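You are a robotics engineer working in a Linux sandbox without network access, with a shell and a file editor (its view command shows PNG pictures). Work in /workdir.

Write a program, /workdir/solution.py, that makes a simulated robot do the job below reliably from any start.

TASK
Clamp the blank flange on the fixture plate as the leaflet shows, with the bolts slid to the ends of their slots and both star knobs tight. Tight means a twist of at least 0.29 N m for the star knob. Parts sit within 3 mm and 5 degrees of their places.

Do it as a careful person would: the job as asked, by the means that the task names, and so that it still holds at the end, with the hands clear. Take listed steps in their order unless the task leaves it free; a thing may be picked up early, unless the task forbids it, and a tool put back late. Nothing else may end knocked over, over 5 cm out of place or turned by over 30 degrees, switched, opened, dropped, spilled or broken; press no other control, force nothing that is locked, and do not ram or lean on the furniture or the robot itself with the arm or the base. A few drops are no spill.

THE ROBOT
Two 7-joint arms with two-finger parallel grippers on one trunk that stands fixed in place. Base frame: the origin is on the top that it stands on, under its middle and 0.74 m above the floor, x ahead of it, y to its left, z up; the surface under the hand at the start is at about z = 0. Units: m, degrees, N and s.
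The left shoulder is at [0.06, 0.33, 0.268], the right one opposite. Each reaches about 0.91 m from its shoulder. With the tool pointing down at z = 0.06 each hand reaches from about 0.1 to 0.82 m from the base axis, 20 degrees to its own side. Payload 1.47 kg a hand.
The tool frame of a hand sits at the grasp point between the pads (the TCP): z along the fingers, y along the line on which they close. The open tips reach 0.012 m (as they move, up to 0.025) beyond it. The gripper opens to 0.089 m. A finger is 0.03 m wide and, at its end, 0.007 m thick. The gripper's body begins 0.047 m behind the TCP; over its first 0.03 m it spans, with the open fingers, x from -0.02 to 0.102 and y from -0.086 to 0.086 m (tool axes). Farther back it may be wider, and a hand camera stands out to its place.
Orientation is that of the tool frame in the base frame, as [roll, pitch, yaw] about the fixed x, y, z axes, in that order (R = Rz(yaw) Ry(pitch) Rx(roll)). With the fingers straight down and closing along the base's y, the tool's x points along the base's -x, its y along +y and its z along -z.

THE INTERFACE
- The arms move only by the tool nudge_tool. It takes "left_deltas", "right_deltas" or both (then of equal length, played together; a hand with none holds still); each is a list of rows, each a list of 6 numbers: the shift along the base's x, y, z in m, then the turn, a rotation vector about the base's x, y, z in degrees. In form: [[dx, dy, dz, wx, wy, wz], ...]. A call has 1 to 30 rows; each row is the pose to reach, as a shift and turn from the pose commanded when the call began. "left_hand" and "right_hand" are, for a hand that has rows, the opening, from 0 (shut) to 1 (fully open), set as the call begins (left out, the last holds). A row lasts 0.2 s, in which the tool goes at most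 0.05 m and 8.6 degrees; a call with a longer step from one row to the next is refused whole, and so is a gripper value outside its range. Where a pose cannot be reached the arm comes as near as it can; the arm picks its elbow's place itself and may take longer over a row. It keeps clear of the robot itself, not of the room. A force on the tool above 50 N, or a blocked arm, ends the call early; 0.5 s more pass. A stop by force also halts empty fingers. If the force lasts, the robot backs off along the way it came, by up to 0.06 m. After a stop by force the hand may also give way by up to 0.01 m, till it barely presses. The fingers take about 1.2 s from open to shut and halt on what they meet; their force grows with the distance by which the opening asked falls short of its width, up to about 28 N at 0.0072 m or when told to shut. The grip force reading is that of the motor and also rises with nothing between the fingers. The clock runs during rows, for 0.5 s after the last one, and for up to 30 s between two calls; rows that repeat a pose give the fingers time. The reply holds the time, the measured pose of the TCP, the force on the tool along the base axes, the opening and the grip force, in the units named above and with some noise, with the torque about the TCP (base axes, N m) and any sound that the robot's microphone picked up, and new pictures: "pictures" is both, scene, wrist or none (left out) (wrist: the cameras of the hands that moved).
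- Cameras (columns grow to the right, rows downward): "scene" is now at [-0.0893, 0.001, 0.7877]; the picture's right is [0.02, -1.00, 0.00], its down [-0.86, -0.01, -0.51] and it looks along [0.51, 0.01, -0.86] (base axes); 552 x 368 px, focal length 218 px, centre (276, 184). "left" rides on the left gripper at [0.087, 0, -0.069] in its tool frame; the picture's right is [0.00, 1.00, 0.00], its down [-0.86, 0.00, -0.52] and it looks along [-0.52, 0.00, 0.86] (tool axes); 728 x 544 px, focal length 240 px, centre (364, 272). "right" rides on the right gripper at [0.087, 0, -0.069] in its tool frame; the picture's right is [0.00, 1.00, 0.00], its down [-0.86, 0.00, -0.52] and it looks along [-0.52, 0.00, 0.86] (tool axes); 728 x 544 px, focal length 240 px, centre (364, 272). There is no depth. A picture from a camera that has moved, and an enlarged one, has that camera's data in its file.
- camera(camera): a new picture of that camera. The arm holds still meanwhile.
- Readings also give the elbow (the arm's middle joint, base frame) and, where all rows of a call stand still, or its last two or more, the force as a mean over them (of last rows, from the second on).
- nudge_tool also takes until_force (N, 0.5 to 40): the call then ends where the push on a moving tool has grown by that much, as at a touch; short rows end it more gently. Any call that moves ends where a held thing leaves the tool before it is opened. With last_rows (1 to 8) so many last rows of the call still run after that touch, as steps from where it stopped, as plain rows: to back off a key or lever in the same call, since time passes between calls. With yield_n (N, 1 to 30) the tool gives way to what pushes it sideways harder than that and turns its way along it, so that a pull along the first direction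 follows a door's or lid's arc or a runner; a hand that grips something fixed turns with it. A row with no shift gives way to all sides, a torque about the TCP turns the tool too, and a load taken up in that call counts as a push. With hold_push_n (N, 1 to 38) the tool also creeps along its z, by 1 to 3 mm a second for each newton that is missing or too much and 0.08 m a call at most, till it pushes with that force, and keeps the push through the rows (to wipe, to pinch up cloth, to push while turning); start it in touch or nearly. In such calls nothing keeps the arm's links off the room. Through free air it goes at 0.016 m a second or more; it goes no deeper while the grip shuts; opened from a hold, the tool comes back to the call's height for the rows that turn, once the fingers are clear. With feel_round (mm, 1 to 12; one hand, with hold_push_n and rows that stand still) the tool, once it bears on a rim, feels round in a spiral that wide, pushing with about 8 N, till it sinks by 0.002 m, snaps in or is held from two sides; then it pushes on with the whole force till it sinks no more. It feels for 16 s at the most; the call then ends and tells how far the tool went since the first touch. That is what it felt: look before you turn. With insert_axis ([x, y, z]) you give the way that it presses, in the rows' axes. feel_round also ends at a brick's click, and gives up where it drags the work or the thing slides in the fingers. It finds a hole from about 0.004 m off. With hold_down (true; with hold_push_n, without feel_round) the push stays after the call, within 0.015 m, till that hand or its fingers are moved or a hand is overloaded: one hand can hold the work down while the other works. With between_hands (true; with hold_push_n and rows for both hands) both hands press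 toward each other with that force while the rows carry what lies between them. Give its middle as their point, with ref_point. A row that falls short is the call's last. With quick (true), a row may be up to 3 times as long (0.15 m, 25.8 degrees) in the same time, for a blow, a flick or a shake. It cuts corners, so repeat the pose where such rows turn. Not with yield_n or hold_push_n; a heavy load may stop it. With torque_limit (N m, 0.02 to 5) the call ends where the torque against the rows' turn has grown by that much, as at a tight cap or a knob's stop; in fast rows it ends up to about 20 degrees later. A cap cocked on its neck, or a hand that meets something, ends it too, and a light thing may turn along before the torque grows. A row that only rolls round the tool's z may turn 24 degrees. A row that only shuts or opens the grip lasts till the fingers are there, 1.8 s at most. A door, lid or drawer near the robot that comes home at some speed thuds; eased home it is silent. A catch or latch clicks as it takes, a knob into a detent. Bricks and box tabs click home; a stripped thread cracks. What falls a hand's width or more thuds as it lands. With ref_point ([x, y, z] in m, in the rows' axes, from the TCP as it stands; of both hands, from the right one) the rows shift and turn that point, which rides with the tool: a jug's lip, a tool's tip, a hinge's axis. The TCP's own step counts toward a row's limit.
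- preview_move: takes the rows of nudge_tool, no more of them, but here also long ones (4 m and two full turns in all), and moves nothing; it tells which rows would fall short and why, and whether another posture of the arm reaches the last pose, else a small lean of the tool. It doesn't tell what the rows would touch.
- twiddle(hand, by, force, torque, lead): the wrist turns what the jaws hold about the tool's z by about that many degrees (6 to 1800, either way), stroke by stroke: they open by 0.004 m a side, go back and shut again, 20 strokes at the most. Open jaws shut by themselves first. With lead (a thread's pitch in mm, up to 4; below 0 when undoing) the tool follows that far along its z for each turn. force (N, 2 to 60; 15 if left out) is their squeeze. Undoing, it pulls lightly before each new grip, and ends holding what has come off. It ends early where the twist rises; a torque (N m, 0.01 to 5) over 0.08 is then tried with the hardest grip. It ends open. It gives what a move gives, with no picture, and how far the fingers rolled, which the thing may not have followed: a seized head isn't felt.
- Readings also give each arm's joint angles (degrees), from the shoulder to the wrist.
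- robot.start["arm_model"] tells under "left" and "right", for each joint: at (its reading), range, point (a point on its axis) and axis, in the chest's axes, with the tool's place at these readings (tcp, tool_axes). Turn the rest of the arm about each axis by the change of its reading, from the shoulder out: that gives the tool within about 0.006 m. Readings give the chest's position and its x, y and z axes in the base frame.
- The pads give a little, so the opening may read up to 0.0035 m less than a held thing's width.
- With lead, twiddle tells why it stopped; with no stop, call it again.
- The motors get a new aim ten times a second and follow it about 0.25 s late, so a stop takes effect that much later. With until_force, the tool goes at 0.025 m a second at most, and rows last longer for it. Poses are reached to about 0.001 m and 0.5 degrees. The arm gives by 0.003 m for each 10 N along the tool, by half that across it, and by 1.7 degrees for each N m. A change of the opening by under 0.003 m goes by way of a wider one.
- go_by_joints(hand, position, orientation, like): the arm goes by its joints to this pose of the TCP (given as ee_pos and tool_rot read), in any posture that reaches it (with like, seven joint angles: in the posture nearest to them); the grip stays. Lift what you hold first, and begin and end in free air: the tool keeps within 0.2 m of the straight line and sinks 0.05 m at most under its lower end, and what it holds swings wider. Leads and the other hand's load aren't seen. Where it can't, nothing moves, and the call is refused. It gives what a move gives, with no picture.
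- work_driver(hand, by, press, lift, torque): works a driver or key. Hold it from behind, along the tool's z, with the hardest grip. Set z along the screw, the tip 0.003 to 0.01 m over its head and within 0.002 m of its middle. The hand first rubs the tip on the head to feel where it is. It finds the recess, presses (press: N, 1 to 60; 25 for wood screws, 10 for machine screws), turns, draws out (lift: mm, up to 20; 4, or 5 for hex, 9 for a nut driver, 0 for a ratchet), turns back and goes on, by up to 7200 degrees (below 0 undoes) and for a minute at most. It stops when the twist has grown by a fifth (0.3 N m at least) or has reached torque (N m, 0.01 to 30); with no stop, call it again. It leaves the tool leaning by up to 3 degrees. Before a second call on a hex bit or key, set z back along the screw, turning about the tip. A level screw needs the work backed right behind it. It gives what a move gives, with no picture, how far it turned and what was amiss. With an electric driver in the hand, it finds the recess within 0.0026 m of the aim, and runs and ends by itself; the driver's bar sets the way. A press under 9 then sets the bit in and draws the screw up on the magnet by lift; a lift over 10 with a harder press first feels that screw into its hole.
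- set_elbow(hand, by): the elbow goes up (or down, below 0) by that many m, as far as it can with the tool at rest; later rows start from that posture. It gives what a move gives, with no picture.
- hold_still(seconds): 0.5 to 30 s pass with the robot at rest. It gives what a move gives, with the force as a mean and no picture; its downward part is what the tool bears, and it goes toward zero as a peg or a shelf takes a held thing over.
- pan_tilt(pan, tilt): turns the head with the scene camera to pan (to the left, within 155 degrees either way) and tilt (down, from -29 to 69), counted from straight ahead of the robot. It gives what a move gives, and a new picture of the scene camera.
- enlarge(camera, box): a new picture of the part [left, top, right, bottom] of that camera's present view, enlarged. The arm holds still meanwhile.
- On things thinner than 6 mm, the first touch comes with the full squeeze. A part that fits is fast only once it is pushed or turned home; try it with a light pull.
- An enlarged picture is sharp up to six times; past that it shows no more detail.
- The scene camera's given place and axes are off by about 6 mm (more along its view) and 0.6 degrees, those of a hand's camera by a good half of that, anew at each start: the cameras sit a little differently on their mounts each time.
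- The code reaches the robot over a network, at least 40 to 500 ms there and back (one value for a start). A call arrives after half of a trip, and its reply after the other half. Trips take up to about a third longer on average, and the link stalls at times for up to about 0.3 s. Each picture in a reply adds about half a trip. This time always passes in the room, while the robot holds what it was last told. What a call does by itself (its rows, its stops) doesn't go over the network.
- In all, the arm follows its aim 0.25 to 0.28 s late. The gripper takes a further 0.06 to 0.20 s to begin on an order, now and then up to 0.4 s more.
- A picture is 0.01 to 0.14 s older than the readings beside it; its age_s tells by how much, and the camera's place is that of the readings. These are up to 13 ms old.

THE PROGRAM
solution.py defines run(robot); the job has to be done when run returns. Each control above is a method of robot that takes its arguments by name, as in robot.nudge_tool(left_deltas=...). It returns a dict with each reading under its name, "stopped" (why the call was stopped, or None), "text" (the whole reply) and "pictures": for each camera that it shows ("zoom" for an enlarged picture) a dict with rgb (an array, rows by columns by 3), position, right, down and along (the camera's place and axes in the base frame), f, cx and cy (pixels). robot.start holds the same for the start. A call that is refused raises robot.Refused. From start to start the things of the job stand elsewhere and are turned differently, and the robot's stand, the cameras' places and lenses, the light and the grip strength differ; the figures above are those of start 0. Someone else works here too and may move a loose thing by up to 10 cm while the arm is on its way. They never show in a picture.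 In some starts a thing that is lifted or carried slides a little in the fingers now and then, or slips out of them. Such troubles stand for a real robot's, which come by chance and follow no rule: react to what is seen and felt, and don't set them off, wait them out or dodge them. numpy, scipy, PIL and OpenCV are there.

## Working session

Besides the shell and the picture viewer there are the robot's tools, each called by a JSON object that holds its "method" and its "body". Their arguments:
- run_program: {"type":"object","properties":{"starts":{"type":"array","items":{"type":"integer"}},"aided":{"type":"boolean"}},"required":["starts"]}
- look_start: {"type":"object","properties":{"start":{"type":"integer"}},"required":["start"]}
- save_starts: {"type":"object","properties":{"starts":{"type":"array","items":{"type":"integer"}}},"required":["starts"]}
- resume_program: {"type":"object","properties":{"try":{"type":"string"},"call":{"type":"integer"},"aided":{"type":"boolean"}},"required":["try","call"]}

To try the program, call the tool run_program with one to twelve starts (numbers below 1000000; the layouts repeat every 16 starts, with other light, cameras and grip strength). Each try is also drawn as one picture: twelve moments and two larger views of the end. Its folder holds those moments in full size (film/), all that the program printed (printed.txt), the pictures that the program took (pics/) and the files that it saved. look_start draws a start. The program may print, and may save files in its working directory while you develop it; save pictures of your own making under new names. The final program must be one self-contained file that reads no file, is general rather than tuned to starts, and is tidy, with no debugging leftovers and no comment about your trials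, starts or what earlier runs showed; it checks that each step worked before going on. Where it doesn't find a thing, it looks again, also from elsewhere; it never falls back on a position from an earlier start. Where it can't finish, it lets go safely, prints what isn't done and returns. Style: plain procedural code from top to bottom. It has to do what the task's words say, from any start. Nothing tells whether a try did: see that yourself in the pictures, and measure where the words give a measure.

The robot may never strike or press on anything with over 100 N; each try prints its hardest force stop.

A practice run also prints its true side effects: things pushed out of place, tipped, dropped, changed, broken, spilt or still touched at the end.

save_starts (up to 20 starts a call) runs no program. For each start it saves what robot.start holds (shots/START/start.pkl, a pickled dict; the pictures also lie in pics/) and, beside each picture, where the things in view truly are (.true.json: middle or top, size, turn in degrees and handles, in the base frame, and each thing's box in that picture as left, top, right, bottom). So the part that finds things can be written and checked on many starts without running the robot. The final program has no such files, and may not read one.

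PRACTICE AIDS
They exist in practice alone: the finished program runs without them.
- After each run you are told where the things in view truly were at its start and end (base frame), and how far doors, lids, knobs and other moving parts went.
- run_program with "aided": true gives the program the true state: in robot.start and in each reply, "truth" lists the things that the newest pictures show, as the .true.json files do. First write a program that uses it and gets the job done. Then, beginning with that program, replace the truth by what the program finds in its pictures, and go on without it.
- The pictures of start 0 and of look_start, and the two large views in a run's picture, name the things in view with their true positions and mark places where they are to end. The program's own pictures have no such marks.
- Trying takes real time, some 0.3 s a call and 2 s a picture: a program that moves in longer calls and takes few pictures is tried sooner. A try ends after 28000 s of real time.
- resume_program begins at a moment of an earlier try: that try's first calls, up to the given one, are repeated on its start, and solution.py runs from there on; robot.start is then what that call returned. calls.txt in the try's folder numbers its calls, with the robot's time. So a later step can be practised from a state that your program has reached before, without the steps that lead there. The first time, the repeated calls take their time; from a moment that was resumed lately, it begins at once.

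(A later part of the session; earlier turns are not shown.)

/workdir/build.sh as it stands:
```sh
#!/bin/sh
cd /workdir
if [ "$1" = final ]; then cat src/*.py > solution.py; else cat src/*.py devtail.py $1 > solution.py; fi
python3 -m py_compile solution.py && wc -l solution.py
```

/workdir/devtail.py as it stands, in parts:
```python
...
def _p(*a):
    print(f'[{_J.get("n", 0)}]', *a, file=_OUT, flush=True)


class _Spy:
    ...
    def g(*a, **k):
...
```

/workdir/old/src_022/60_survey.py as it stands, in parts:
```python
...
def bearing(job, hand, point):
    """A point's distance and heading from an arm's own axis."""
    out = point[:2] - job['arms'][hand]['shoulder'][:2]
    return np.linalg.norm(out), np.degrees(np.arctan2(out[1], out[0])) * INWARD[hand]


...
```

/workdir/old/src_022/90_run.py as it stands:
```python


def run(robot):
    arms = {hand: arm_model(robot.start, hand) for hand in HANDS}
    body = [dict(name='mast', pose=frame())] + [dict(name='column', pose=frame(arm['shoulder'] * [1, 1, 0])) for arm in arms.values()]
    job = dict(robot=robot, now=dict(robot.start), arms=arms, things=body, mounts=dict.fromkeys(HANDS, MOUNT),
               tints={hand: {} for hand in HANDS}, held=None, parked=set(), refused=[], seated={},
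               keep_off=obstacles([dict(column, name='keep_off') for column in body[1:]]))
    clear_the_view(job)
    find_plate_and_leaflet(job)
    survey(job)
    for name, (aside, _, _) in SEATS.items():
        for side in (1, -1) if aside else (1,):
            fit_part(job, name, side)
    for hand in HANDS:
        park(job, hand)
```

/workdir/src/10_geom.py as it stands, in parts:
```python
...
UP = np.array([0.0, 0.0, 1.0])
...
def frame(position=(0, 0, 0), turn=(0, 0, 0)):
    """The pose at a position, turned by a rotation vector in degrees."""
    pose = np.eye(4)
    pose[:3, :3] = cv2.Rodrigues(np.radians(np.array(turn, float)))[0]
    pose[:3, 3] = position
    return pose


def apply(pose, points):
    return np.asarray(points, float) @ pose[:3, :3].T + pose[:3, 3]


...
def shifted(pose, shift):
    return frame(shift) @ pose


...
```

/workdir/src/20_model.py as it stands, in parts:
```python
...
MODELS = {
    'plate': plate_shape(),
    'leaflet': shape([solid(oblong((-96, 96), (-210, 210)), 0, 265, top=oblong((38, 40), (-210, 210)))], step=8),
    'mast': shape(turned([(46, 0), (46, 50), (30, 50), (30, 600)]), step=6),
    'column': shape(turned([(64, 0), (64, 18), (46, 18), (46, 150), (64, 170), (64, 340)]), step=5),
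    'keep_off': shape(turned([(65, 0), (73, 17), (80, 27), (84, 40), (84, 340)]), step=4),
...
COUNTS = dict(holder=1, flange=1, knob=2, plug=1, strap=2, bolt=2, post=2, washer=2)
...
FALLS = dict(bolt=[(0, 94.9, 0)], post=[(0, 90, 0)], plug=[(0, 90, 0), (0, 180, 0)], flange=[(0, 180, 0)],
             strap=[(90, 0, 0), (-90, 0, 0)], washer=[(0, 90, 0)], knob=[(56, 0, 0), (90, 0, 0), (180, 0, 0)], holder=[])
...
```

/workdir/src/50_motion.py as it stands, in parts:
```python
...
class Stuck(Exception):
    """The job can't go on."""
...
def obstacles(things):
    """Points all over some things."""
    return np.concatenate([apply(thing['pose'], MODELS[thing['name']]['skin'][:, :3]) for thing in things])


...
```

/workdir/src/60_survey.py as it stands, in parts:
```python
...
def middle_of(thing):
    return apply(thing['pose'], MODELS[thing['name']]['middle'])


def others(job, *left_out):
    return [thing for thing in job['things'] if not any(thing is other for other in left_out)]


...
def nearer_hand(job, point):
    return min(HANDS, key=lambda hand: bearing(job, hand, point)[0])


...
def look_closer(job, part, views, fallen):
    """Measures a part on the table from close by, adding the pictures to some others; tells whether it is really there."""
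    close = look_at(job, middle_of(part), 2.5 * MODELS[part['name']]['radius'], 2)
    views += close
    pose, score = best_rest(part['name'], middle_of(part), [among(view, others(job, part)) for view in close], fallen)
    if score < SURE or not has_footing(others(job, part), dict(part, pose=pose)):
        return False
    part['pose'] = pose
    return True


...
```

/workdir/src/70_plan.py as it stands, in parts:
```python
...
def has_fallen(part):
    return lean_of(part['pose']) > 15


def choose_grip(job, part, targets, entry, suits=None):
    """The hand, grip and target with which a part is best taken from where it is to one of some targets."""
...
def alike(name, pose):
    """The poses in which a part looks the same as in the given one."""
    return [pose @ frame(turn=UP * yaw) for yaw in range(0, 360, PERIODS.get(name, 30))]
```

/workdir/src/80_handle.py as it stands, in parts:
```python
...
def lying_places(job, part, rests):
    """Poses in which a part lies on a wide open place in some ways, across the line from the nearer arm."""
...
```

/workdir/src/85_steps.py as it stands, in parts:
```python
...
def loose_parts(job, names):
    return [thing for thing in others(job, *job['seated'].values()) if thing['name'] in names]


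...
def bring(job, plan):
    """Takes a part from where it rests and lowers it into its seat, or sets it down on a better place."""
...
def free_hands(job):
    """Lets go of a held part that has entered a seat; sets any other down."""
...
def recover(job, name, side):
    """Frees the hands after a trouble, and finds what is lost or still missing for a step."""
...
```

```bash
cd /workdir && cat src/85_steps.py src/90_run.py; cat devtail.py
```

```text
# ---------------------------------------------------------------- the steps of the leaflet

# In the leaflet's order and in mm: a seat's distance to either side of the plate's middle, its
# height, and how far the part is lowered after it first meets anything.
SEATS = dict(bolt=(87, 12, 22), post=(128, 22, 12), plug=(0, 20, 14), flange=(0, 44, 22),
             strap=(95.5, 54, 36), washer=(87, 68, 22), knob=(87, 76, 4.2))
STEPS = [(name, side) for name, (aside, _, _) in SEATS.items() for side in ((1, -1) if aside else (1,))]
SIDE_NAMES = {1: ' on the left', -1: ' on the right'}
POCKET = np.array([-0.068, 0, 0])
GIVE = np.array([0.15, 0.15, 0.3]) * MM
THREAD_START = 0.0098
LEAD = 0.00175
SNUG, TIGHT = 0.12, 0.46

# How far from its seat a part may be (mm along the plate's axes, and degrees) when it has entered
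# it, as a bolt anywhere in its slot or a knob anywhere on its thread; and when it is home.
ENTERED = dict(bolt=(75, 4, 4, 15), strap=(10, 3, 3, 18), washer=(4, 4, 4, 15), knob=(5, 5, 12, 15))
HOME = dict(ENTERED, bolt=(2, 4, 4, 15), strap=(2.5, 3, 3, 4))


def seat_of(job, name, side):
    aside, height, _ = SEATS[name]
    return job['plate']['pose'] @ frame((0, aside * side * MM, height * MM), UP * -90 * side)


def mouth_of(job, name, side):
    """Where a part comes to rest when it is lowered: a bolt before its slot, a knob on top of its thread."""
    mouth = seat_of(job, name, side)
    if name in ('washer', 'knob'):
        mouth[:2, 3] += 0.75 * (job['seated']['bolt', side]['pose'] - mouth)[:2, 3]
    return shifted(mouth, dict(bolt=job['plate']['pose'][:3, :3] @ POCKET, knob=UP * THREAD_START).get(name, 0 * UP))


def is_within(job, part, side, limits):
    """Whether a part is as near to its seat as the limits for its kind allow."""
    seat = seat_of(job, part['name'], side)
    angle = np.linalg.norm(turn_of(part['pose'] @ inverse(seat))) if part['name'] == 'strap' else lean_of(part['pose'])
    offsets = abs((part['pose'] - seat)[:3, 3] @ job['plate']['pose'][:3, :3]) / MM
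    return (np.r_[offsets, angle] < limits.get(part['name'], (3, 3, 3, 15))).all()


def suits_step(job, name, hand, pose):
    """Whether a tool pose will do at a seat: to push a bolt squarely, to hold all of a washer, to turn a knob."""
    if name == 'bolt':
        return abs(pose[:3, 1] @ job['plate']['pose'][:3, 0]) > 0.95
    if name == 'washer':
        return lean_of(pose) > 165
    if name == 'knob':
        angles = posture(job['arms'][hand], pose)
        return lean_of(pose) > 179 and angles is not None and angles[6] * job['arms'][hand]['signs'][6] < 20
    return True


def loose_parts(job, names):
    return [thing for thing in others(job, *job['seated'].values()) if thing['name'] in names]


def plan_step(job, name, side):
    """The best plan to bring a loose part of a kind to its seat, or else to a better place, or to clear the way to it."""
    parts, targets = loose_parts(job, [name]), alike(name, mouth_of(job, name, side))
    suits = functools.partial(suits_step, job, name)
    plan = cheapest(choose_grip(job, part, targets, SEATS[name][2] * MM, suits) for part in parts)
    if plan['cost'] > 9:
        plan = cheapest([plan, *(plan_relay(job, part) for part in parts if plan['cost'] == np.inf or not part.get('relayed'))])

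    def distance(other):
        return min(np.linalg.norm(middle_of(other) - middle_of(part)) for part in parts)

    for other in sorted(loose_parts(job, SEATS), key=distance):
        if plan['cost'] == np.inf and 0 < distance(other) < 0.14 and not other.get('relayed'):
            plan = plan_relay(job, other)
    if plan['cost'] == np.inf:
        job['refused'].clear()
        for part in parts:
            part['lost'] = True
        raise Trouble(f'there is no way to grip the {name}')
    return plan


def slide_home(job, seat):
    """Slides the held bolt along its slot till it meets the end, giving way to the slot's walls."""
    hand, along = job['held']['hand'], job['plate']['pose'][:3, 0]
    off = (seat - held_pose(job))[:3, 3] * [1, 1, 0]
    left = off @ along
    push_to(job, shifted(held_pose(job), off - along * left))
    for _ in range(8):
        force = reading(job, hand, 'contact_force')
        give = (force - along * (force @ along)) * GIVE
        nudge(job, hand, np.r_[along * min(left + 0.005, 0.026) + give, 0, 0, 0], 8, until_force=8)
        check_hold(job)
        before, left = left, (seat - held_pose(job))[:3, 3] @ along
        if left < 0.002 and before - left < min(before + 0.005, 0.026) - 0.002:
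            return
    raise Trouble('the bolt does not slide to the end of its slot')


def square_up(job, side):
    """Swings the held strap about its post till it has pushed the bolt to the slot's end, and then back to straight."""
    post = frame(seat_of(job, 'post', side)[:3, 3])
    for beyond in (3 * side, 0):
        turn = wrap(yaw_of(seat_of(job, 'strap', side)) + beyond - yaw_of(held_pose(job)))
        push_to(job, post @ frame(turn=UP * turn) @ inverse(post) @ held_pose(job), force=6)


def wound(job, hand):
    """How far the wrist is turned clockwise from the middle of its range."""
    return reading(job, hand, 'joint angles')[6] * job['arms'][hand]['signs'][6]


def screw_tight(job, seat):
    """Turns the held knob down its bolt, stroke by stroke, and then tight."""
    hand, left = job['held']['hand'], np.clip((held_pose(job) - seat)[2, 3], 0, THREAD_START)
    _, _, best_grip = grips('knob')[0]
    last_height = seat[2, 3] + best_grip[2, 3]
    height, snug = last_height + left, left < 0.003
    for _ in range(16):
        if not snug:
            turn, before = 125 - wound(job, hand), wound(job, hand)
            snug = not nudge(job, hand, [0, 0, -LEAD * turn / 360, 0, 0, -turn], int(np.ceil(turn / 20)), torque_limit=SNUG)
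            height = max(height - LEAD * (wound(job, hand) - before) / 360, last_height)
            check_hold(job)
        twists = [0, 0]
        while snug and wound(job, hand) < 150:
            nudge(job, hand, [0, 0, 0, 0, 0, -5])
            twists.append(abs(reading(job, hand, 'moment')[2]))
            if min(twists[-2:]) > TIGHT - 0.03 and np.mean(twists[-2:]) > TIGHT:
                return
            snug = len(twists) < 8 or np.mean(twists[-3:]) > SNUG / 2
        held, job['held'] = job['held'], None
        set_fingers(job, hand, 0.062)
        turn = (wound(job, hand) + 130) // 60 * 60
        nudge(job, hand, [0, 0, 0, 0, 0, turn], int(np.ceil(turn / 22)))
        glide(job, hand, pointing_down((*seat[:2, 3], height), yaw_of(tool_pose(job, hand))))
        set_fingers(job, hand, 0)
        job['held'] = dict(held, grip=best_grip)
        check_hold(job)
    raise Trouble('the knob does not get tight')


def check_seat(job, hand, part, side):
    """Makes sure that a part that was let go sits in its seat, and sees whether it has dragged the bolt."""
    name, seat = part['name'], seat_of(job, part['name'], side)
    part['pose'] = frame((*part['pose'][:2, 3], seat[2, 3]), UP * yaw_of(part['pose']))
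    middle, half_width = middle_of(part), MODELS[name]['radius'] + 0.025
    views = [hand_view(job, hand, middle, half_width)]
    if measure_on_plate(job, part, views) < SHOWS or not is_within(job, part, side, HOME):
        views = look_at(job, middle, half_width, 2, middle[2] + 0.09)
        if measure_on_plate(job, part, views) < SHOWS:
            raise lost(part)
    if name in ('strap', 'washer'):
        measure_on_plate(job, job['seated']['bolt', side], views)
    if not is_within(job, part, side, HOME):
        raise Trouble(f'the {name} is not quite in its place')


def bring(job, plan):
    """Takes a part from where it rests and lowers it into its seat, or sets it down on a better place."""
    part, target = plan['part'], plan['target']
    take(job, plan)
    lift(job)
    if not (set_down(job, target) if plan.get('relay') else lower(job, target, plan['entry'])):
        job['refused'].append((plan['hand'], target @ plan['grip']))
        raise Trouble(f'the {part["name"]} does not go into its place')


def take_in_place(job, part, side):
    """Grips a part that has entered its seat; gives the plan."""
    target = frame(seat_of(job, part['name'], side)[:3, 3], UP * yaw_of(part['pose']))
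    plan = choose_grip(job, part, [target], 0, functools.partial(suits_step, job, part['name']))
    if plan['cost'] == np.inf:
        raise Stuck(f'there is no way to grip the {part["name"]} again')
    take(job, plan)
    return plan


def free_hands(job):
    """Lets go of a held part that has entered a seat; sets any other down."""
    if job['held'] is None:
        return
    if any(is_within(job, dict(job['held']['part'], pose=held_pose(job)), side, ENTERED) for side in (1, -1)):
        let_go(job)
    else:
        put_away(job)


def recover(job, name, side):
    """Frees the hands after a trouble, and finds what is lost or still missing for a step."""
    free_hands(job)
    for part in [thing for thing in job['things'] if thing.get('lost')]:
        find_again(job, part)
    look_everywhere(job, name, [seat_of(job, name, side), mouth_of(job, name, side)])
    if missing(job)[name]:
        raise Stuck(f'a {name} is not to be found')


def try_step(job, name, side):
    """One attempt at a step; gives the part if it is then in its seat."""
    recover(job, name, side)
    entered = [part for part in loose_parts(job, [name]) if is_within(job, part, side, ENTERED)]
    if entered and name not in ('bolt', 'strap', 'knob'):
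        return entered[0]
    if entered:
        plan = take_in_place(job, entered[0], side)
    else:
        plan = plan_step(job, name, side)
        bring(job, plan)
    if plan.get('relay'):
        plan['part']['lost' if has_fallen(plan['part']) else 'relayed'] = True
        return None
    if name == 'bolt':
        slide_home(job, seat_of(job, name, side))
    if name == 'strap':
        square_up(job, side)
    if name == 'knob':
        screw_tight(job, seat_of(job, name, side))
    let_go(job)
    check_seat(job, plan['hand'], plan['part'], side)
    return plan['part']


def fit_part(job, name, side):
    """Does one step of the leaflet on one side."""
    for _ in range(16):
        try:
            part = try_step(job, name, side)
            if part is not None:
                job['seated'][name, side] = part
                return
        except Trouble as trouble:
            print(f'{trouble}; trying again')
    raise Stuck(f'the {name} does not come into its place')


def stand_clear(job):
    """Sets down what is still held, and takes both arms to the sides."""
    for _ in range(3):
        try:
            free_hands(job)
            for hand in HANDS:
                park(job, hand)
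            return
        except (Stuck, job['robot'].Refused) as trouble:
            print(f'while standing clear: {trouble}')


def run(robot):
    arms = {hand: arm_model(robot.start, hand) for hand in HANDS}
    columns = [dict(name='column', pose=frame(arm['shoulder'] * [1, 1, 0])) for arm in arms.values()]
    job = dict(robot=robot, now=dict(robot.start), arms=arms, things=[dict(name='mast', pose=frame()), *columns],
               mounts=dict.fromkeys(HANDS, MOUNT), tints={hand: {} for hand in HANDS}, held=None, parked=set(), refused=[],
               seated={}, keep_off=obstacles([dict(column, name='keep_off') for column in columns]))
    try:
        clear_the_view(job)
        find_plate_and_leaflet(job)
        survey(job)
        for name, side in STEPS:
            fit_part(job, name, side)
        # The second strap may have settled the flange under the first, so the first knob is tried once more.
        del job['seated']['knob', 1]
        fit_part(job, 'knob', 1)
        print('The flange is clamped and both knobs are tight.')
    except Exception as reason:
        print(f'Stopped: {reason}.')
        undone = [name + SIDE_NAMES[side] * bool(SEATS[name][0]) for name, side in STEPS if (name, side) not in job['seated']]
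        print('Not done:', ', '.join(undone))
    stand_clear(job)


# ---- development logging
import pickle, time, traceback
np.set_printoptions(precision=4, suppress=True, linewidth=200)
_LOG, _SNAP, _J = [], [], {}
_NAMES = {'centring plug': 'plug', 'blank flange': 'flange', 'heel post': 'post', 'slot bolt': 'bolt', 'clamp strap': 'strap', 'thick washer': 'washer', 'star knob': 'knob', 'pin holder': 'holder'}
_OUT = open('debug.txt', 'w')


def _p(*a):
    print(f'[{_J.get("n", 0)}]', *a, file=_OUT, flush=True)


class _Spy:
    def __init__(self, robot):
        self.r, self.start, self.Refused = robot, robot.start, robot.Refused
        _LOG.append(('start', {}, self.slim(robot.start)))

    def slim(self, reply):
        out = dict(reply)
        out['pictures'] = {k: {a: b for a, b in p.items() if a != 'rgb'} for k, p in (reply.get('pictures') or {}).items()}
        return out

    def __getattr__(self, name):
        def go(**kw):
            _J['n'] = _J.get('n', 0) + 1
            try:
                reply = getattr(self.r, name)(**kw)
            except self.Refused as e:
                _LOG.append((name, kw, {'refused': str(e)}))
                _p('   REFUSED', name, kw.get('hand'), np.round(kw.get('position', 0), 3), np.round(kw.get('like', 0)), str(e)[:140])
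                raise
            _LOG.append((name, kw, self.slim(reply)))
            reply = dict(reply)
            if reply.get('pictures'):
                _J['truth'] = reply.get('truth')
            reply.pop('truth', None)
            if name == 'preview_move' and 'fall short' in reply['text']:
                _p('   preview', reply['text'][:400])
            if reply.get('stopped') and not ('until_force' in kw and 'as was asked' in reply['stopped']) or 'feel_round' in kw:
                _p('   stop', name, {k: v for k, v in kw.items() if 'deltas' not in k and k not in ('like', 'orientation', 'position')}, reply['stopped'], [l[:200] for l in reply['text'].split('\n') if 'felt' in l or 'sound' in l or 'heard' in l])
            return reply
        return go


def _true(name, pose):
    T = [t for t in _J.get('truth') or [] if _NAMES.get(t['name']) == name]
    if not T:
        return ''
    m = apply(pose, MODELS[name]['middle'])
    t = min(T, key=lambda t: np.linalg.norm(t['centre'] - m))
    return f"err {((m - t['centre']) * 1000).round(1)} yaw {wrap(yaw_of(pose) - t['yaw'] - 180 * (name == 'strap'), PERIODS.get(name, 1)):.1f} tilt {lean_of(pose):.1f}/{t['tilt']}"


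def _after(fname, report, before=None):
    f = globals()[fname]

    def g(*a, **k):
        b = before(*a, **k) if before else None
        _J['b' + fname] = b
        try:
            r = f(*a, **k)
        except Stuck as e:
            _p(fname, 'raises', type(e).__name__, e)
            raise
        except Exception:
            _p(fname, 'CRASH', traceback.format_exc())
            raise
        t = report(r, *a, **k)
        if t:
            _p(fname, t)
        return r
    globals()[fname] = g


def _snap(job, *a):
    _J['job'] = job
    _SNAP.append((_J.get('n', 0), a, pickle.dumps({k: v for k, v in job.items() if k not in ('robot', 'now')})))
    _p('=====', *a, 't', job['now']['time'])


def _last_examine(r, name, poses, views, reach):
    _J['examine'] = r[1]


def _hold(r, job):
    h = job['held']
    d = inverse(h['grip'])[:3, 3] - inverse(_J['bmeasure_hold'])[:3, 3]
    return f"change {(d * 1000).round(1)} {turn_of(inverse(h['grip']) @ _J['bmeasure_hold']).round(1)} {_true(h['part']['name'], held_pose(job))}"


_after('examine', _last_examine)
_after('match', lambda r, *a: _J.setdefault('m', []).append(r))
_after('calibrate', lambda r, *a: f'{r[0][:2, 3]} {yaw_of(r[0]):.2f} score {r[2]:.2f}')
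_after('detect', lambda r, *a: ' '.join(f"{p['name']}({p['pose'][0, 3]:.3f},{p['pose'][1, 3]:.3f},{lean_of(p['pose']):.0f}) {p['score']:.2f}" for p in r) or 'nothing')
_after('fit_part', lambda r, *a: None, _snap)
_after('try_step', lambda r, *a: None)
_after('survey', lambda r, *a: None)
_after('plan_step', lambda r, *a: f"{r['hand']} cost {r['cost']:.1f} relay {r.get('relay')} width {r['width']:.3f} open {r['opening']:.3f} to {lean_of(r['target']):.0f} at {r['part']['pose'][:3, 3]} pitch {180 - lean_of(r['grip']):.0f} yaw {yaw_of(r['target'] @ r['grip']):.0f}")
_after('confirm', lambda r, job, hand, part: f"{r} {_J.get('examine', 0):.2f} moved {((part['pose'][:3, 3] - _J['bconfirm']) * 1000).round(1)} {_true(part['name'], part['pose'])}", lambda job, hand, part: part['pose'][:3, 3].copy())
_after('check_hold', lambda r, job: None)
_after('feel_down', lambda r, job, hand, width: f"z {reading(job, hand, 'ee_pos')[2]} F {reading(job, hand, 'contact_force')} {bool(job['now']['stopped'])}")
_after('take_in_place', lambda r, job, part, side: f"{r['hand']} cost {r['cost']:.1f}")
_after('search_plate', lambda r, job, name, seats: f'missing {missing(job)[name]}')
_after('put_away', lambda r, job: 'done')
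_after('let_down', lambda r, job: 'done')
_after('look_closer', lambda r, job, part, views, fallen: f"{r} {part['name']} {middle_of(part)} {_true(part['name'], part['pose'])}")
_after('best_rest', lambda r, *a: f'{r[1]:.2f}')
_after('find_again', lambda r, job, part: f"last {part['pose'][:3, 3]}")
_after('take', lambda r, job, plan: f"width {opening_of(job, plan['hand'])} z {reading(job, plan['hand'], 'ee_pos')[2]} F {reading(job, plan['hand'], 'contact_force')}")
_after('measure_hold', _hold, lambda job: job['held']['grip'])
_after('push_to', lambda r, job, *a, **k: f"left {((a[0] - held_pose(job))[:3, 3] * 1000).round(1)} F {reading(job, job['held']['hand'], 'contact_force')} {'stop' if job['now']['stopped'] else ''}")
_after('nudge', lambda r, job, hand, row, rows=1, **k: k.get('until_force') == 8 and f"row {(np.array(row[:3]) * 1000).round(1)} at {(reading(job, hand, 'ee_pos') * 1000).round(1)} F {reading(job, hand, 'contact_force')} free {r}")
_after('lower', lambda r, job, target, entry: f"{r} off {((held_pose(job) - target)[:3, 3] * 1000).round(1)}")
_after('screw_tight', lambda r, job, axis: f"z {held_pose(job)[2, 3]:.4f} M {reading(job, job['held']['hand'], 'moment')}")
_after('check_seat', lambda r, job, hand, part, side: f"{((part['pose'] - seat_of(job, part['name'], side))[:3, 3] * 1000).round(1)}")
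_after('measure_on_plate', lambda r, job, part, views: f"{part['name']} score {r:.2f} {part['pose'][:3, 3]} {_true(part['name'], part['pose'])}")
_run = run


def run(robot):
    t = time.process_time()
    try:
        _run(_Spy(robot))
    except Exception:
        print(traceback.format_exc())
    import resource
    print('cpu', round(time.process_time() - t), 'MB', resource.getrusage(resource.RUSAGE_SELF).ru_maxrss // 1024)
    pickle.dump(_LOG, open('log.pkl', 'wb'))
    pickle.dump(_SNAP, open('snap.pkl', 'wb'))
    _OUT.close()
```

```bash
cd /workdir && sed -i 's/    views += close$/    views.extend(close)/' src/60_survey.py && cat > drop4.py <<'EOF'


# ---- parts laid along the plate's wall, each followed by the real step
STEPS = [('bolt', 1), ('post', 1), ('post', -1), ('plug', 1)]
_fit_part = fit_part
_COUNT = [0]


def _lay_at_wall(job, name, rng):
    global grips
    part = min(loose_parts(job, [name]), key=lambda p: abs(bearing(job, nearer_hand(job, middle_of(p)), middle_of(p))[0] - 0.38))
    rest = frame(turn=FALLS[name][0])
    plan = dict(choose_grip(job, part, lying_places(job, part, alike(name, rest)), 0), relay=True)
    if plan['cost'] == np.inf:
        raise Stuck('cannot lay')
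    bring(job, plan)
    part['lost'] = True
    recover(job, name, 1)
    part = [p for p in loose_parts(job, [name]) if has_fallen(p)][0]
    model = MODELS[name]
    gap = rng.choice([0.001, 0.002, 0.011])
    targets = []
    cloud = obstacles([t for t in others(job, part) if t['name'] != 'plate'])
    for y in rng.permutation([-0.12, -0.04, 0.0, 0.04, 0.12]):
        for sign, wall in ((-1, -0.085), (1, 0.075)):
            for yaw in (90, -90):
                now = np.degrees(np.arctan2(part['pose'][1, 2], part['pose'][0, 2]))
                pose = frame(turn=UP * (yaw - now)) @ part['pose']
                c = apply(pose, model['corners'])
                edge = c[:, 0].max() if sign < 0 else c[:, 0].min()
                pose = job['plate']['pose'] @ shifted(pose, (wall + sign * gap - edge, y - c[:, 1].mean(), -c[:, 2].min()))
                if np.linalg.norm(cloud - apply(pose, model['middle']), axis=1).min() > 0.08:
                    targets.append(pose)
    real = grips
    wide = max(g[1] for g in real(name, True))
    grips = lambda n, f=False: [g for g in real(n, f) if g[1] == wide]
    try:
        plan = dict(choose_grip(job, part, targets, 0), relay=True)
    finally:
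        grips = real
    if plan['cost'] == np.inf:
        raise Stuck(f'cannot bring to the wall {len(targets)}')
    bring(job, plan)
    _p('LAID', name, gap, middle_of(part))
    print('laid', name, gap)
    part['lost'] = True


def fit_part(job, name, side):
    job['seated']['knob', 1] = dict(name='knob', pose=frame((0, 0, -1)))
    _COUNT[0] += 1
    if _COUNT[0] > len(STEPS):
        return
    rng = np.random.default_rng([int(job['robot'].start['left_ee_pos'][0] * 1e4), _COUNT[0]])
    try:
        recover(job, name, side)
        _lay_at_wall(job, name, rng)
    except (Stuck, IndexError) as e:
        print('could not lay', name, e)
        _p('could not lay', name, e)
    hidden = [p for p in loose_parts(job, [name]) if not has_fallen(p)] if any(has_fallen(p) for p in loose_parts(job, [name])) else []
    for i, p in enumerate(hidden):
        job['seated']['hidden', i] = p
    try:
        _fit_part(job, name, side)
        print('fitted', name)
    except Stuck as e:
        print('STUCK', name, e)
        free_hands(job)
        for t in job['things']:
            t.pop('lost', None)
        for i, p in enumerate(loose_parts(job, [name])):
            job['seated']['gone', name, _COUNT[0], i] = p
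        COUNTS[name] = sum(t['name'] == name for t in job['things'])
    for i, p in enumerate(hidden):
        del job['seated']['hidden', i]
EOF
./build.sh drop4.py
```

```text
1994 solution.py
```

{"method": "run_program", "body": {"starts": [4000,4001,4003,4006], "aided": true}}

```text
start 4000: the program ran to its end; ended at 841 s after 511 calls; force stops 0; side effects: none; picture: runs/036_start4000/film.png
truly, at the start (base frame, m): centring plug middle [0.177, 0.086, 0.023], turned 138.0 degrees; blank flange middle [0.459, 0.442, 0.016], turned 14.0 degrees; heel post middle [0.369, 0.296, 0.02], turned -12.0 degrees; slot bolt middle [0.362, -0.402, 0.039], turned -164.0 degrees; clamp strap middle [0.513, -0.228, 0.007], turned 117.0 degrees; thick washer middle [0.429, -0.09, 0.004], turned -49.0 degrees; heel post middle [0.194, 0.296, 0.02], turned -94.0 degrees; slot bolt middle [0.377, -0.215, 0.039], turned 136.0 degrees; clamp strap middle [0.363, -0.321, 0.007], turned -175.0 degrees; thick washer middle [0.509, -0.327, 0.004], turned 34.0 degrees; star knob middle [0.17, -0.248, 0.015], turned 35.0 degrees; star knob middle [0.198, -0.332, 0.015], turned -132.0 degrees; leaflet middle [0.607, 0.069, 0.133], turned -95.0 degrees; pin holder middle [0.265, 0.37, 0.011], turned -90.0 degrees
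truly, at the end (base frame, m): centring plug middle [0.34, 0.07, 0.043], turned 60.0 degrees; blank flange middle [0.459, 0.442, 0.016], turned 14.0 degrees; heel post middle [0.34, 0.198, 0.042], turned -102.0 degrees; slot bolt middle [0.362, -0.402, 0.039], turned -164.0 degrees; clamp strap middle [0.513, -0.228, 0.007], turned 117.0 degrees; thick washer middle [0.429, -0.09, 0.004], turned -49.0 degrees; heel post middle [0.34, -0.058, 0.042], turned 79.0 degrees; slot bolt middle [0.34, 0.157, 0.051], turned 180.0 degrees; clamp strap middle [0.363, -0.321, 0.007], turned -175.0 degrees; thick washer middle [0.509, -0.327, 0.004], turned 34.0 degrees; star knob middle [0.17, -0.248, 0.015], turned 35.0 degrees; star knob middle [0.198, -0.332, 0.015], turned -132.0 degrees
could not lay bolt cannot lay
fitted bolt
laid post 0.001
the post has shifted; trying again
the post has shifted; trying again
fitted post
laid post 0.002
fitted post
laid plug 0.002
the plug is not where it was; trying again
fitted plug
The flange is clamped and both knobs are tight.
cpu 108 MB 372

start 4001: the program ran to its end; ended at 600 s after 346 calls; force stops 0; side effects: none; picture: runs/036_start4001/film.png
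truly, at the start (base frame, m): centring plug middle [0.209, 0.253, 0.023], turned -155.0 degrees; blank flange middle [0.092, 0.166, 0.016], turned -165.0 degrees; heel post middle [0.317, 0.424, 0.02], turned 14.0 degrees; slot bolt middle [0.159, -0.101, 0.039], turned 178.0 degrees; clamp strap middle [0.342, -0.191, 0.007], turned -143.0 degrees; thick washer middle [0.156, -0.019, 0.004], turned -170.0 degrees; heel post middle [0.302, 0.289, 0.02], turned 121.0 degrees; slot bolt middle [0.263, -0.157, 0.039], turned 85.0 degrees; clamp strap middle [0.092, 0.018, 0.007], turned -74.0 degrees; thick washer middle [0.179, -0.198, 0.004], turned 176.0 degrees; star knob middle [0.245, -0.296, 0.015], turned -90.0 degrees; leaflet middle [0.557, 0.11, 0.133], turned -86.0 degrees; pin holder middle [0.215, 0.37, 0.011], turned -90.0 degrees
truly, at the end (base frame, m): centring plug middle [0.29, 0.07, 0.043], turned -33.0 degrees; blank flange middle [0.092, 0.166, 0.016], turned -165.0 degrees; heel post middle [0.29, 0.198, 0.042], turned -141.0 degrees; slot bolt middle [0.159, -0.101, 0.039], turned 178.0 degrees; clamp strap middle [0.342, -0.191, 0.007], turned -143.0 degrees; thick washer middle [0.156, -0.019, 0.004], turned -170.0 degrees; heel post middle [0.29, -0.058, 0.042], turned -34.0 degrees; slot bolt middle [0.29, 0.157, 0.051], turned 90.0 degrees; clamp strap middle [0.092, 0.018, 0.007], turned -74.0 degrees; thick washer middle [0.179, -0.198, 0.004], turned 176.0 degrees; star knob middle [0.245, -0.296, 0.015], turned -90.0 degrees; star knob middle [0.237, -0.458, 0.015], turned -48.0 degrees
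could not lay bolt cannot lay
fitted bolt
could not lay post the post is not where it was
fitted post
could not lay post cannot bring to the wall 10
fitted post
laid plug 0.011
fitted plug
The flange is clamped and both knobs are tight.
cpu 79 MB 372

start 4003: the program ran to its end; ended at 949 s after 573 calls; force stops 2, the hardest at 50 N; side effects: none; picture: runs/036_start4003/film.png
truly, at the start (base frame, m): centring plug middle [0.155, 0.232, 0.023], turned -92.0 degrees; blank flange middle [0.402, 0.215, 0.016], turned -177.0 degrees; heel post middle [0.333, 0.379, 0.02], turned -75.0 degrees; slot bolt middle [0.106, -0.088, 0.039], turned -41.0 degrees; clamp strap middle [0.377, -0.437, 0.007], turned 45.0 degrees; thick washer middle [0.153, -0.338, 0.004], turned 96.0 degrees; heel post middle [0.163, 0.084, 0.02], turned -61.0 degrees; slot bolt middle [0.34, -0.35, 0.039], turned 41.0 degrees; clamp strap middle [0.226, -0.34, 0.007], turned 95.0 degrees; thick washer middle [0.195, -0.199, 0.004], turned -44.0 degrees; star knob middle [0.345, -0.271, 0.015], turned -93.0 degrees; leaflet middle [0.544, -0.087, 0.133], turned -87.0 degrees; pin holder middle [0.265, 0.27, 0.011], turned -90.0 degrees
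truly, at the end (base frame, m): centring plug middle [0.34, -0.03, 0.043], turned 124.0 degrees; blank flange middle [0.402, 0.215, 0.016], turned -177.0 degrees; heel post middle [0.228, 0.025, 0.012], turned 146.0 degrees; slot bolt middle [0.106, -0.088, 0.039], turned -41.0 degrees; clamp strap middle [0.377, -0.437, 0.007], turned 45.0 degrees; thick washer middle [0.153, -0.338, 0.004], turned 96.0 degrees; heel post middle [0.34, -0.158, 0.042], turned -100.0 degrees; slot bolt middle [0.34, 0.057, 0.051], turned 90.0 degrees; clamp strap middle [0.226, -0.34, 0.007], turned 95.0 degrees; thick washer middle [0.195, -0.199, 0.004], turned -44.0 degrees; star knob middle [0.151, -0.426, 0.015], turned 51.0 degrees; star knob middle [0.345, -0.271, 0.015], turned -93.0 degrees
could not lay bolt cannot lay
fitted bolt
laid post 0.001
STUCK post a post is not to be found
could not lay post the post does not go into its place
the post is not where it was; trying again
fitted post
laid plug 0.001
the plug is not where it was; trying again
the fingers meet something at the plug; trying again
fitted plug
The flange is clamped and both knobs are tight.
cpu 146 MB 439

start 4006: the program ran to its end; ended at 747 s after 459 calls; force stops 0; side effects: none; picture: runs/036_start4006/film.png
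truly, at the start (base frame, m): centring plug middle [0.418, 0.506, 0.023], turned 1.0 degrees; blank flange middle [0.445, 0.381, 0.016], turned -89.0 degrees; heel post middle [0.195, 0.174, 0.02], turned -94.0 degrees; slot bolt middle [0.149, -0.199, 0.039], turned 57.0 degrees; clamp strap middle [0.34, -0.318, 0.007], turned -172.0 degrees; thick washer middle [0.478, -0.235, 0.004], turned 49.0 degrees; heel post middle [0.189, 0.31, 0.02], turned 14.0 degrees; slot bolt middle [0.239, 0.025, 0.039], turned 109.0 degrees; clamp strap middle [0.438, -0.128, 0.007], turned 120.0 degrees; thick washer middle [0.226, -0.124, 0.004], turned 56.0 degrees; star knob middle [0.424, -0.38, 0.015], turned 176.0 degrees; star knob middle [0.123, -0.078, 0.015], turned -128.0 degrees; leaflet middle [0.601, 0.044, 0.133], turned -90.0 degrees; pin holder middle [0.265, 0.37, 0.011], turned -90.0 degrees
truly, at the end (base frame, m): centring plug middle [0.34, 0.07, 0.043], turned 130.0 degrees; blank flange middle [0.445, 0.381, 0.016], turned -89.0 degrees; heel post middle [0.34, 0.198, 0.042], turned -70.0 degrees; slot bolt middle [0.149, -0.199, 0.039], turned 57.0 degrees; clamp strap middle [0.34, -0.318, 0.007], turned -172.0 degrees; thick washer middle [0.478, -0.235, 0.004], turned 49.0 degrees; heel post middle [0.34, -0.058, 0.042], turned -169.0 degrees; slot bolt middle [0.34, 0.156, 0.051], turned 90.0 degrees; clamp strap middle [0.438, -0.128, 0.007], turned 120.0 degrees; thick washer middle [0.226, -0.124, 0.004], turned 56.0 degrees; star knob middle [0.424, -0.38, 0.015], turned 176.0 degrees; star knob middle [0.123, -0.078, 0.015], turned -128.0 degrees
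could not lay bolt cannot lay
fitted bolt
laid post 0.011
the post does not go into its place; trying again
fitted post
laid post 0.011
fitted post
laid plug 0.011
fitted plug
The flange is clamped and both knobs are tight.
cpu 107 MB 371
```

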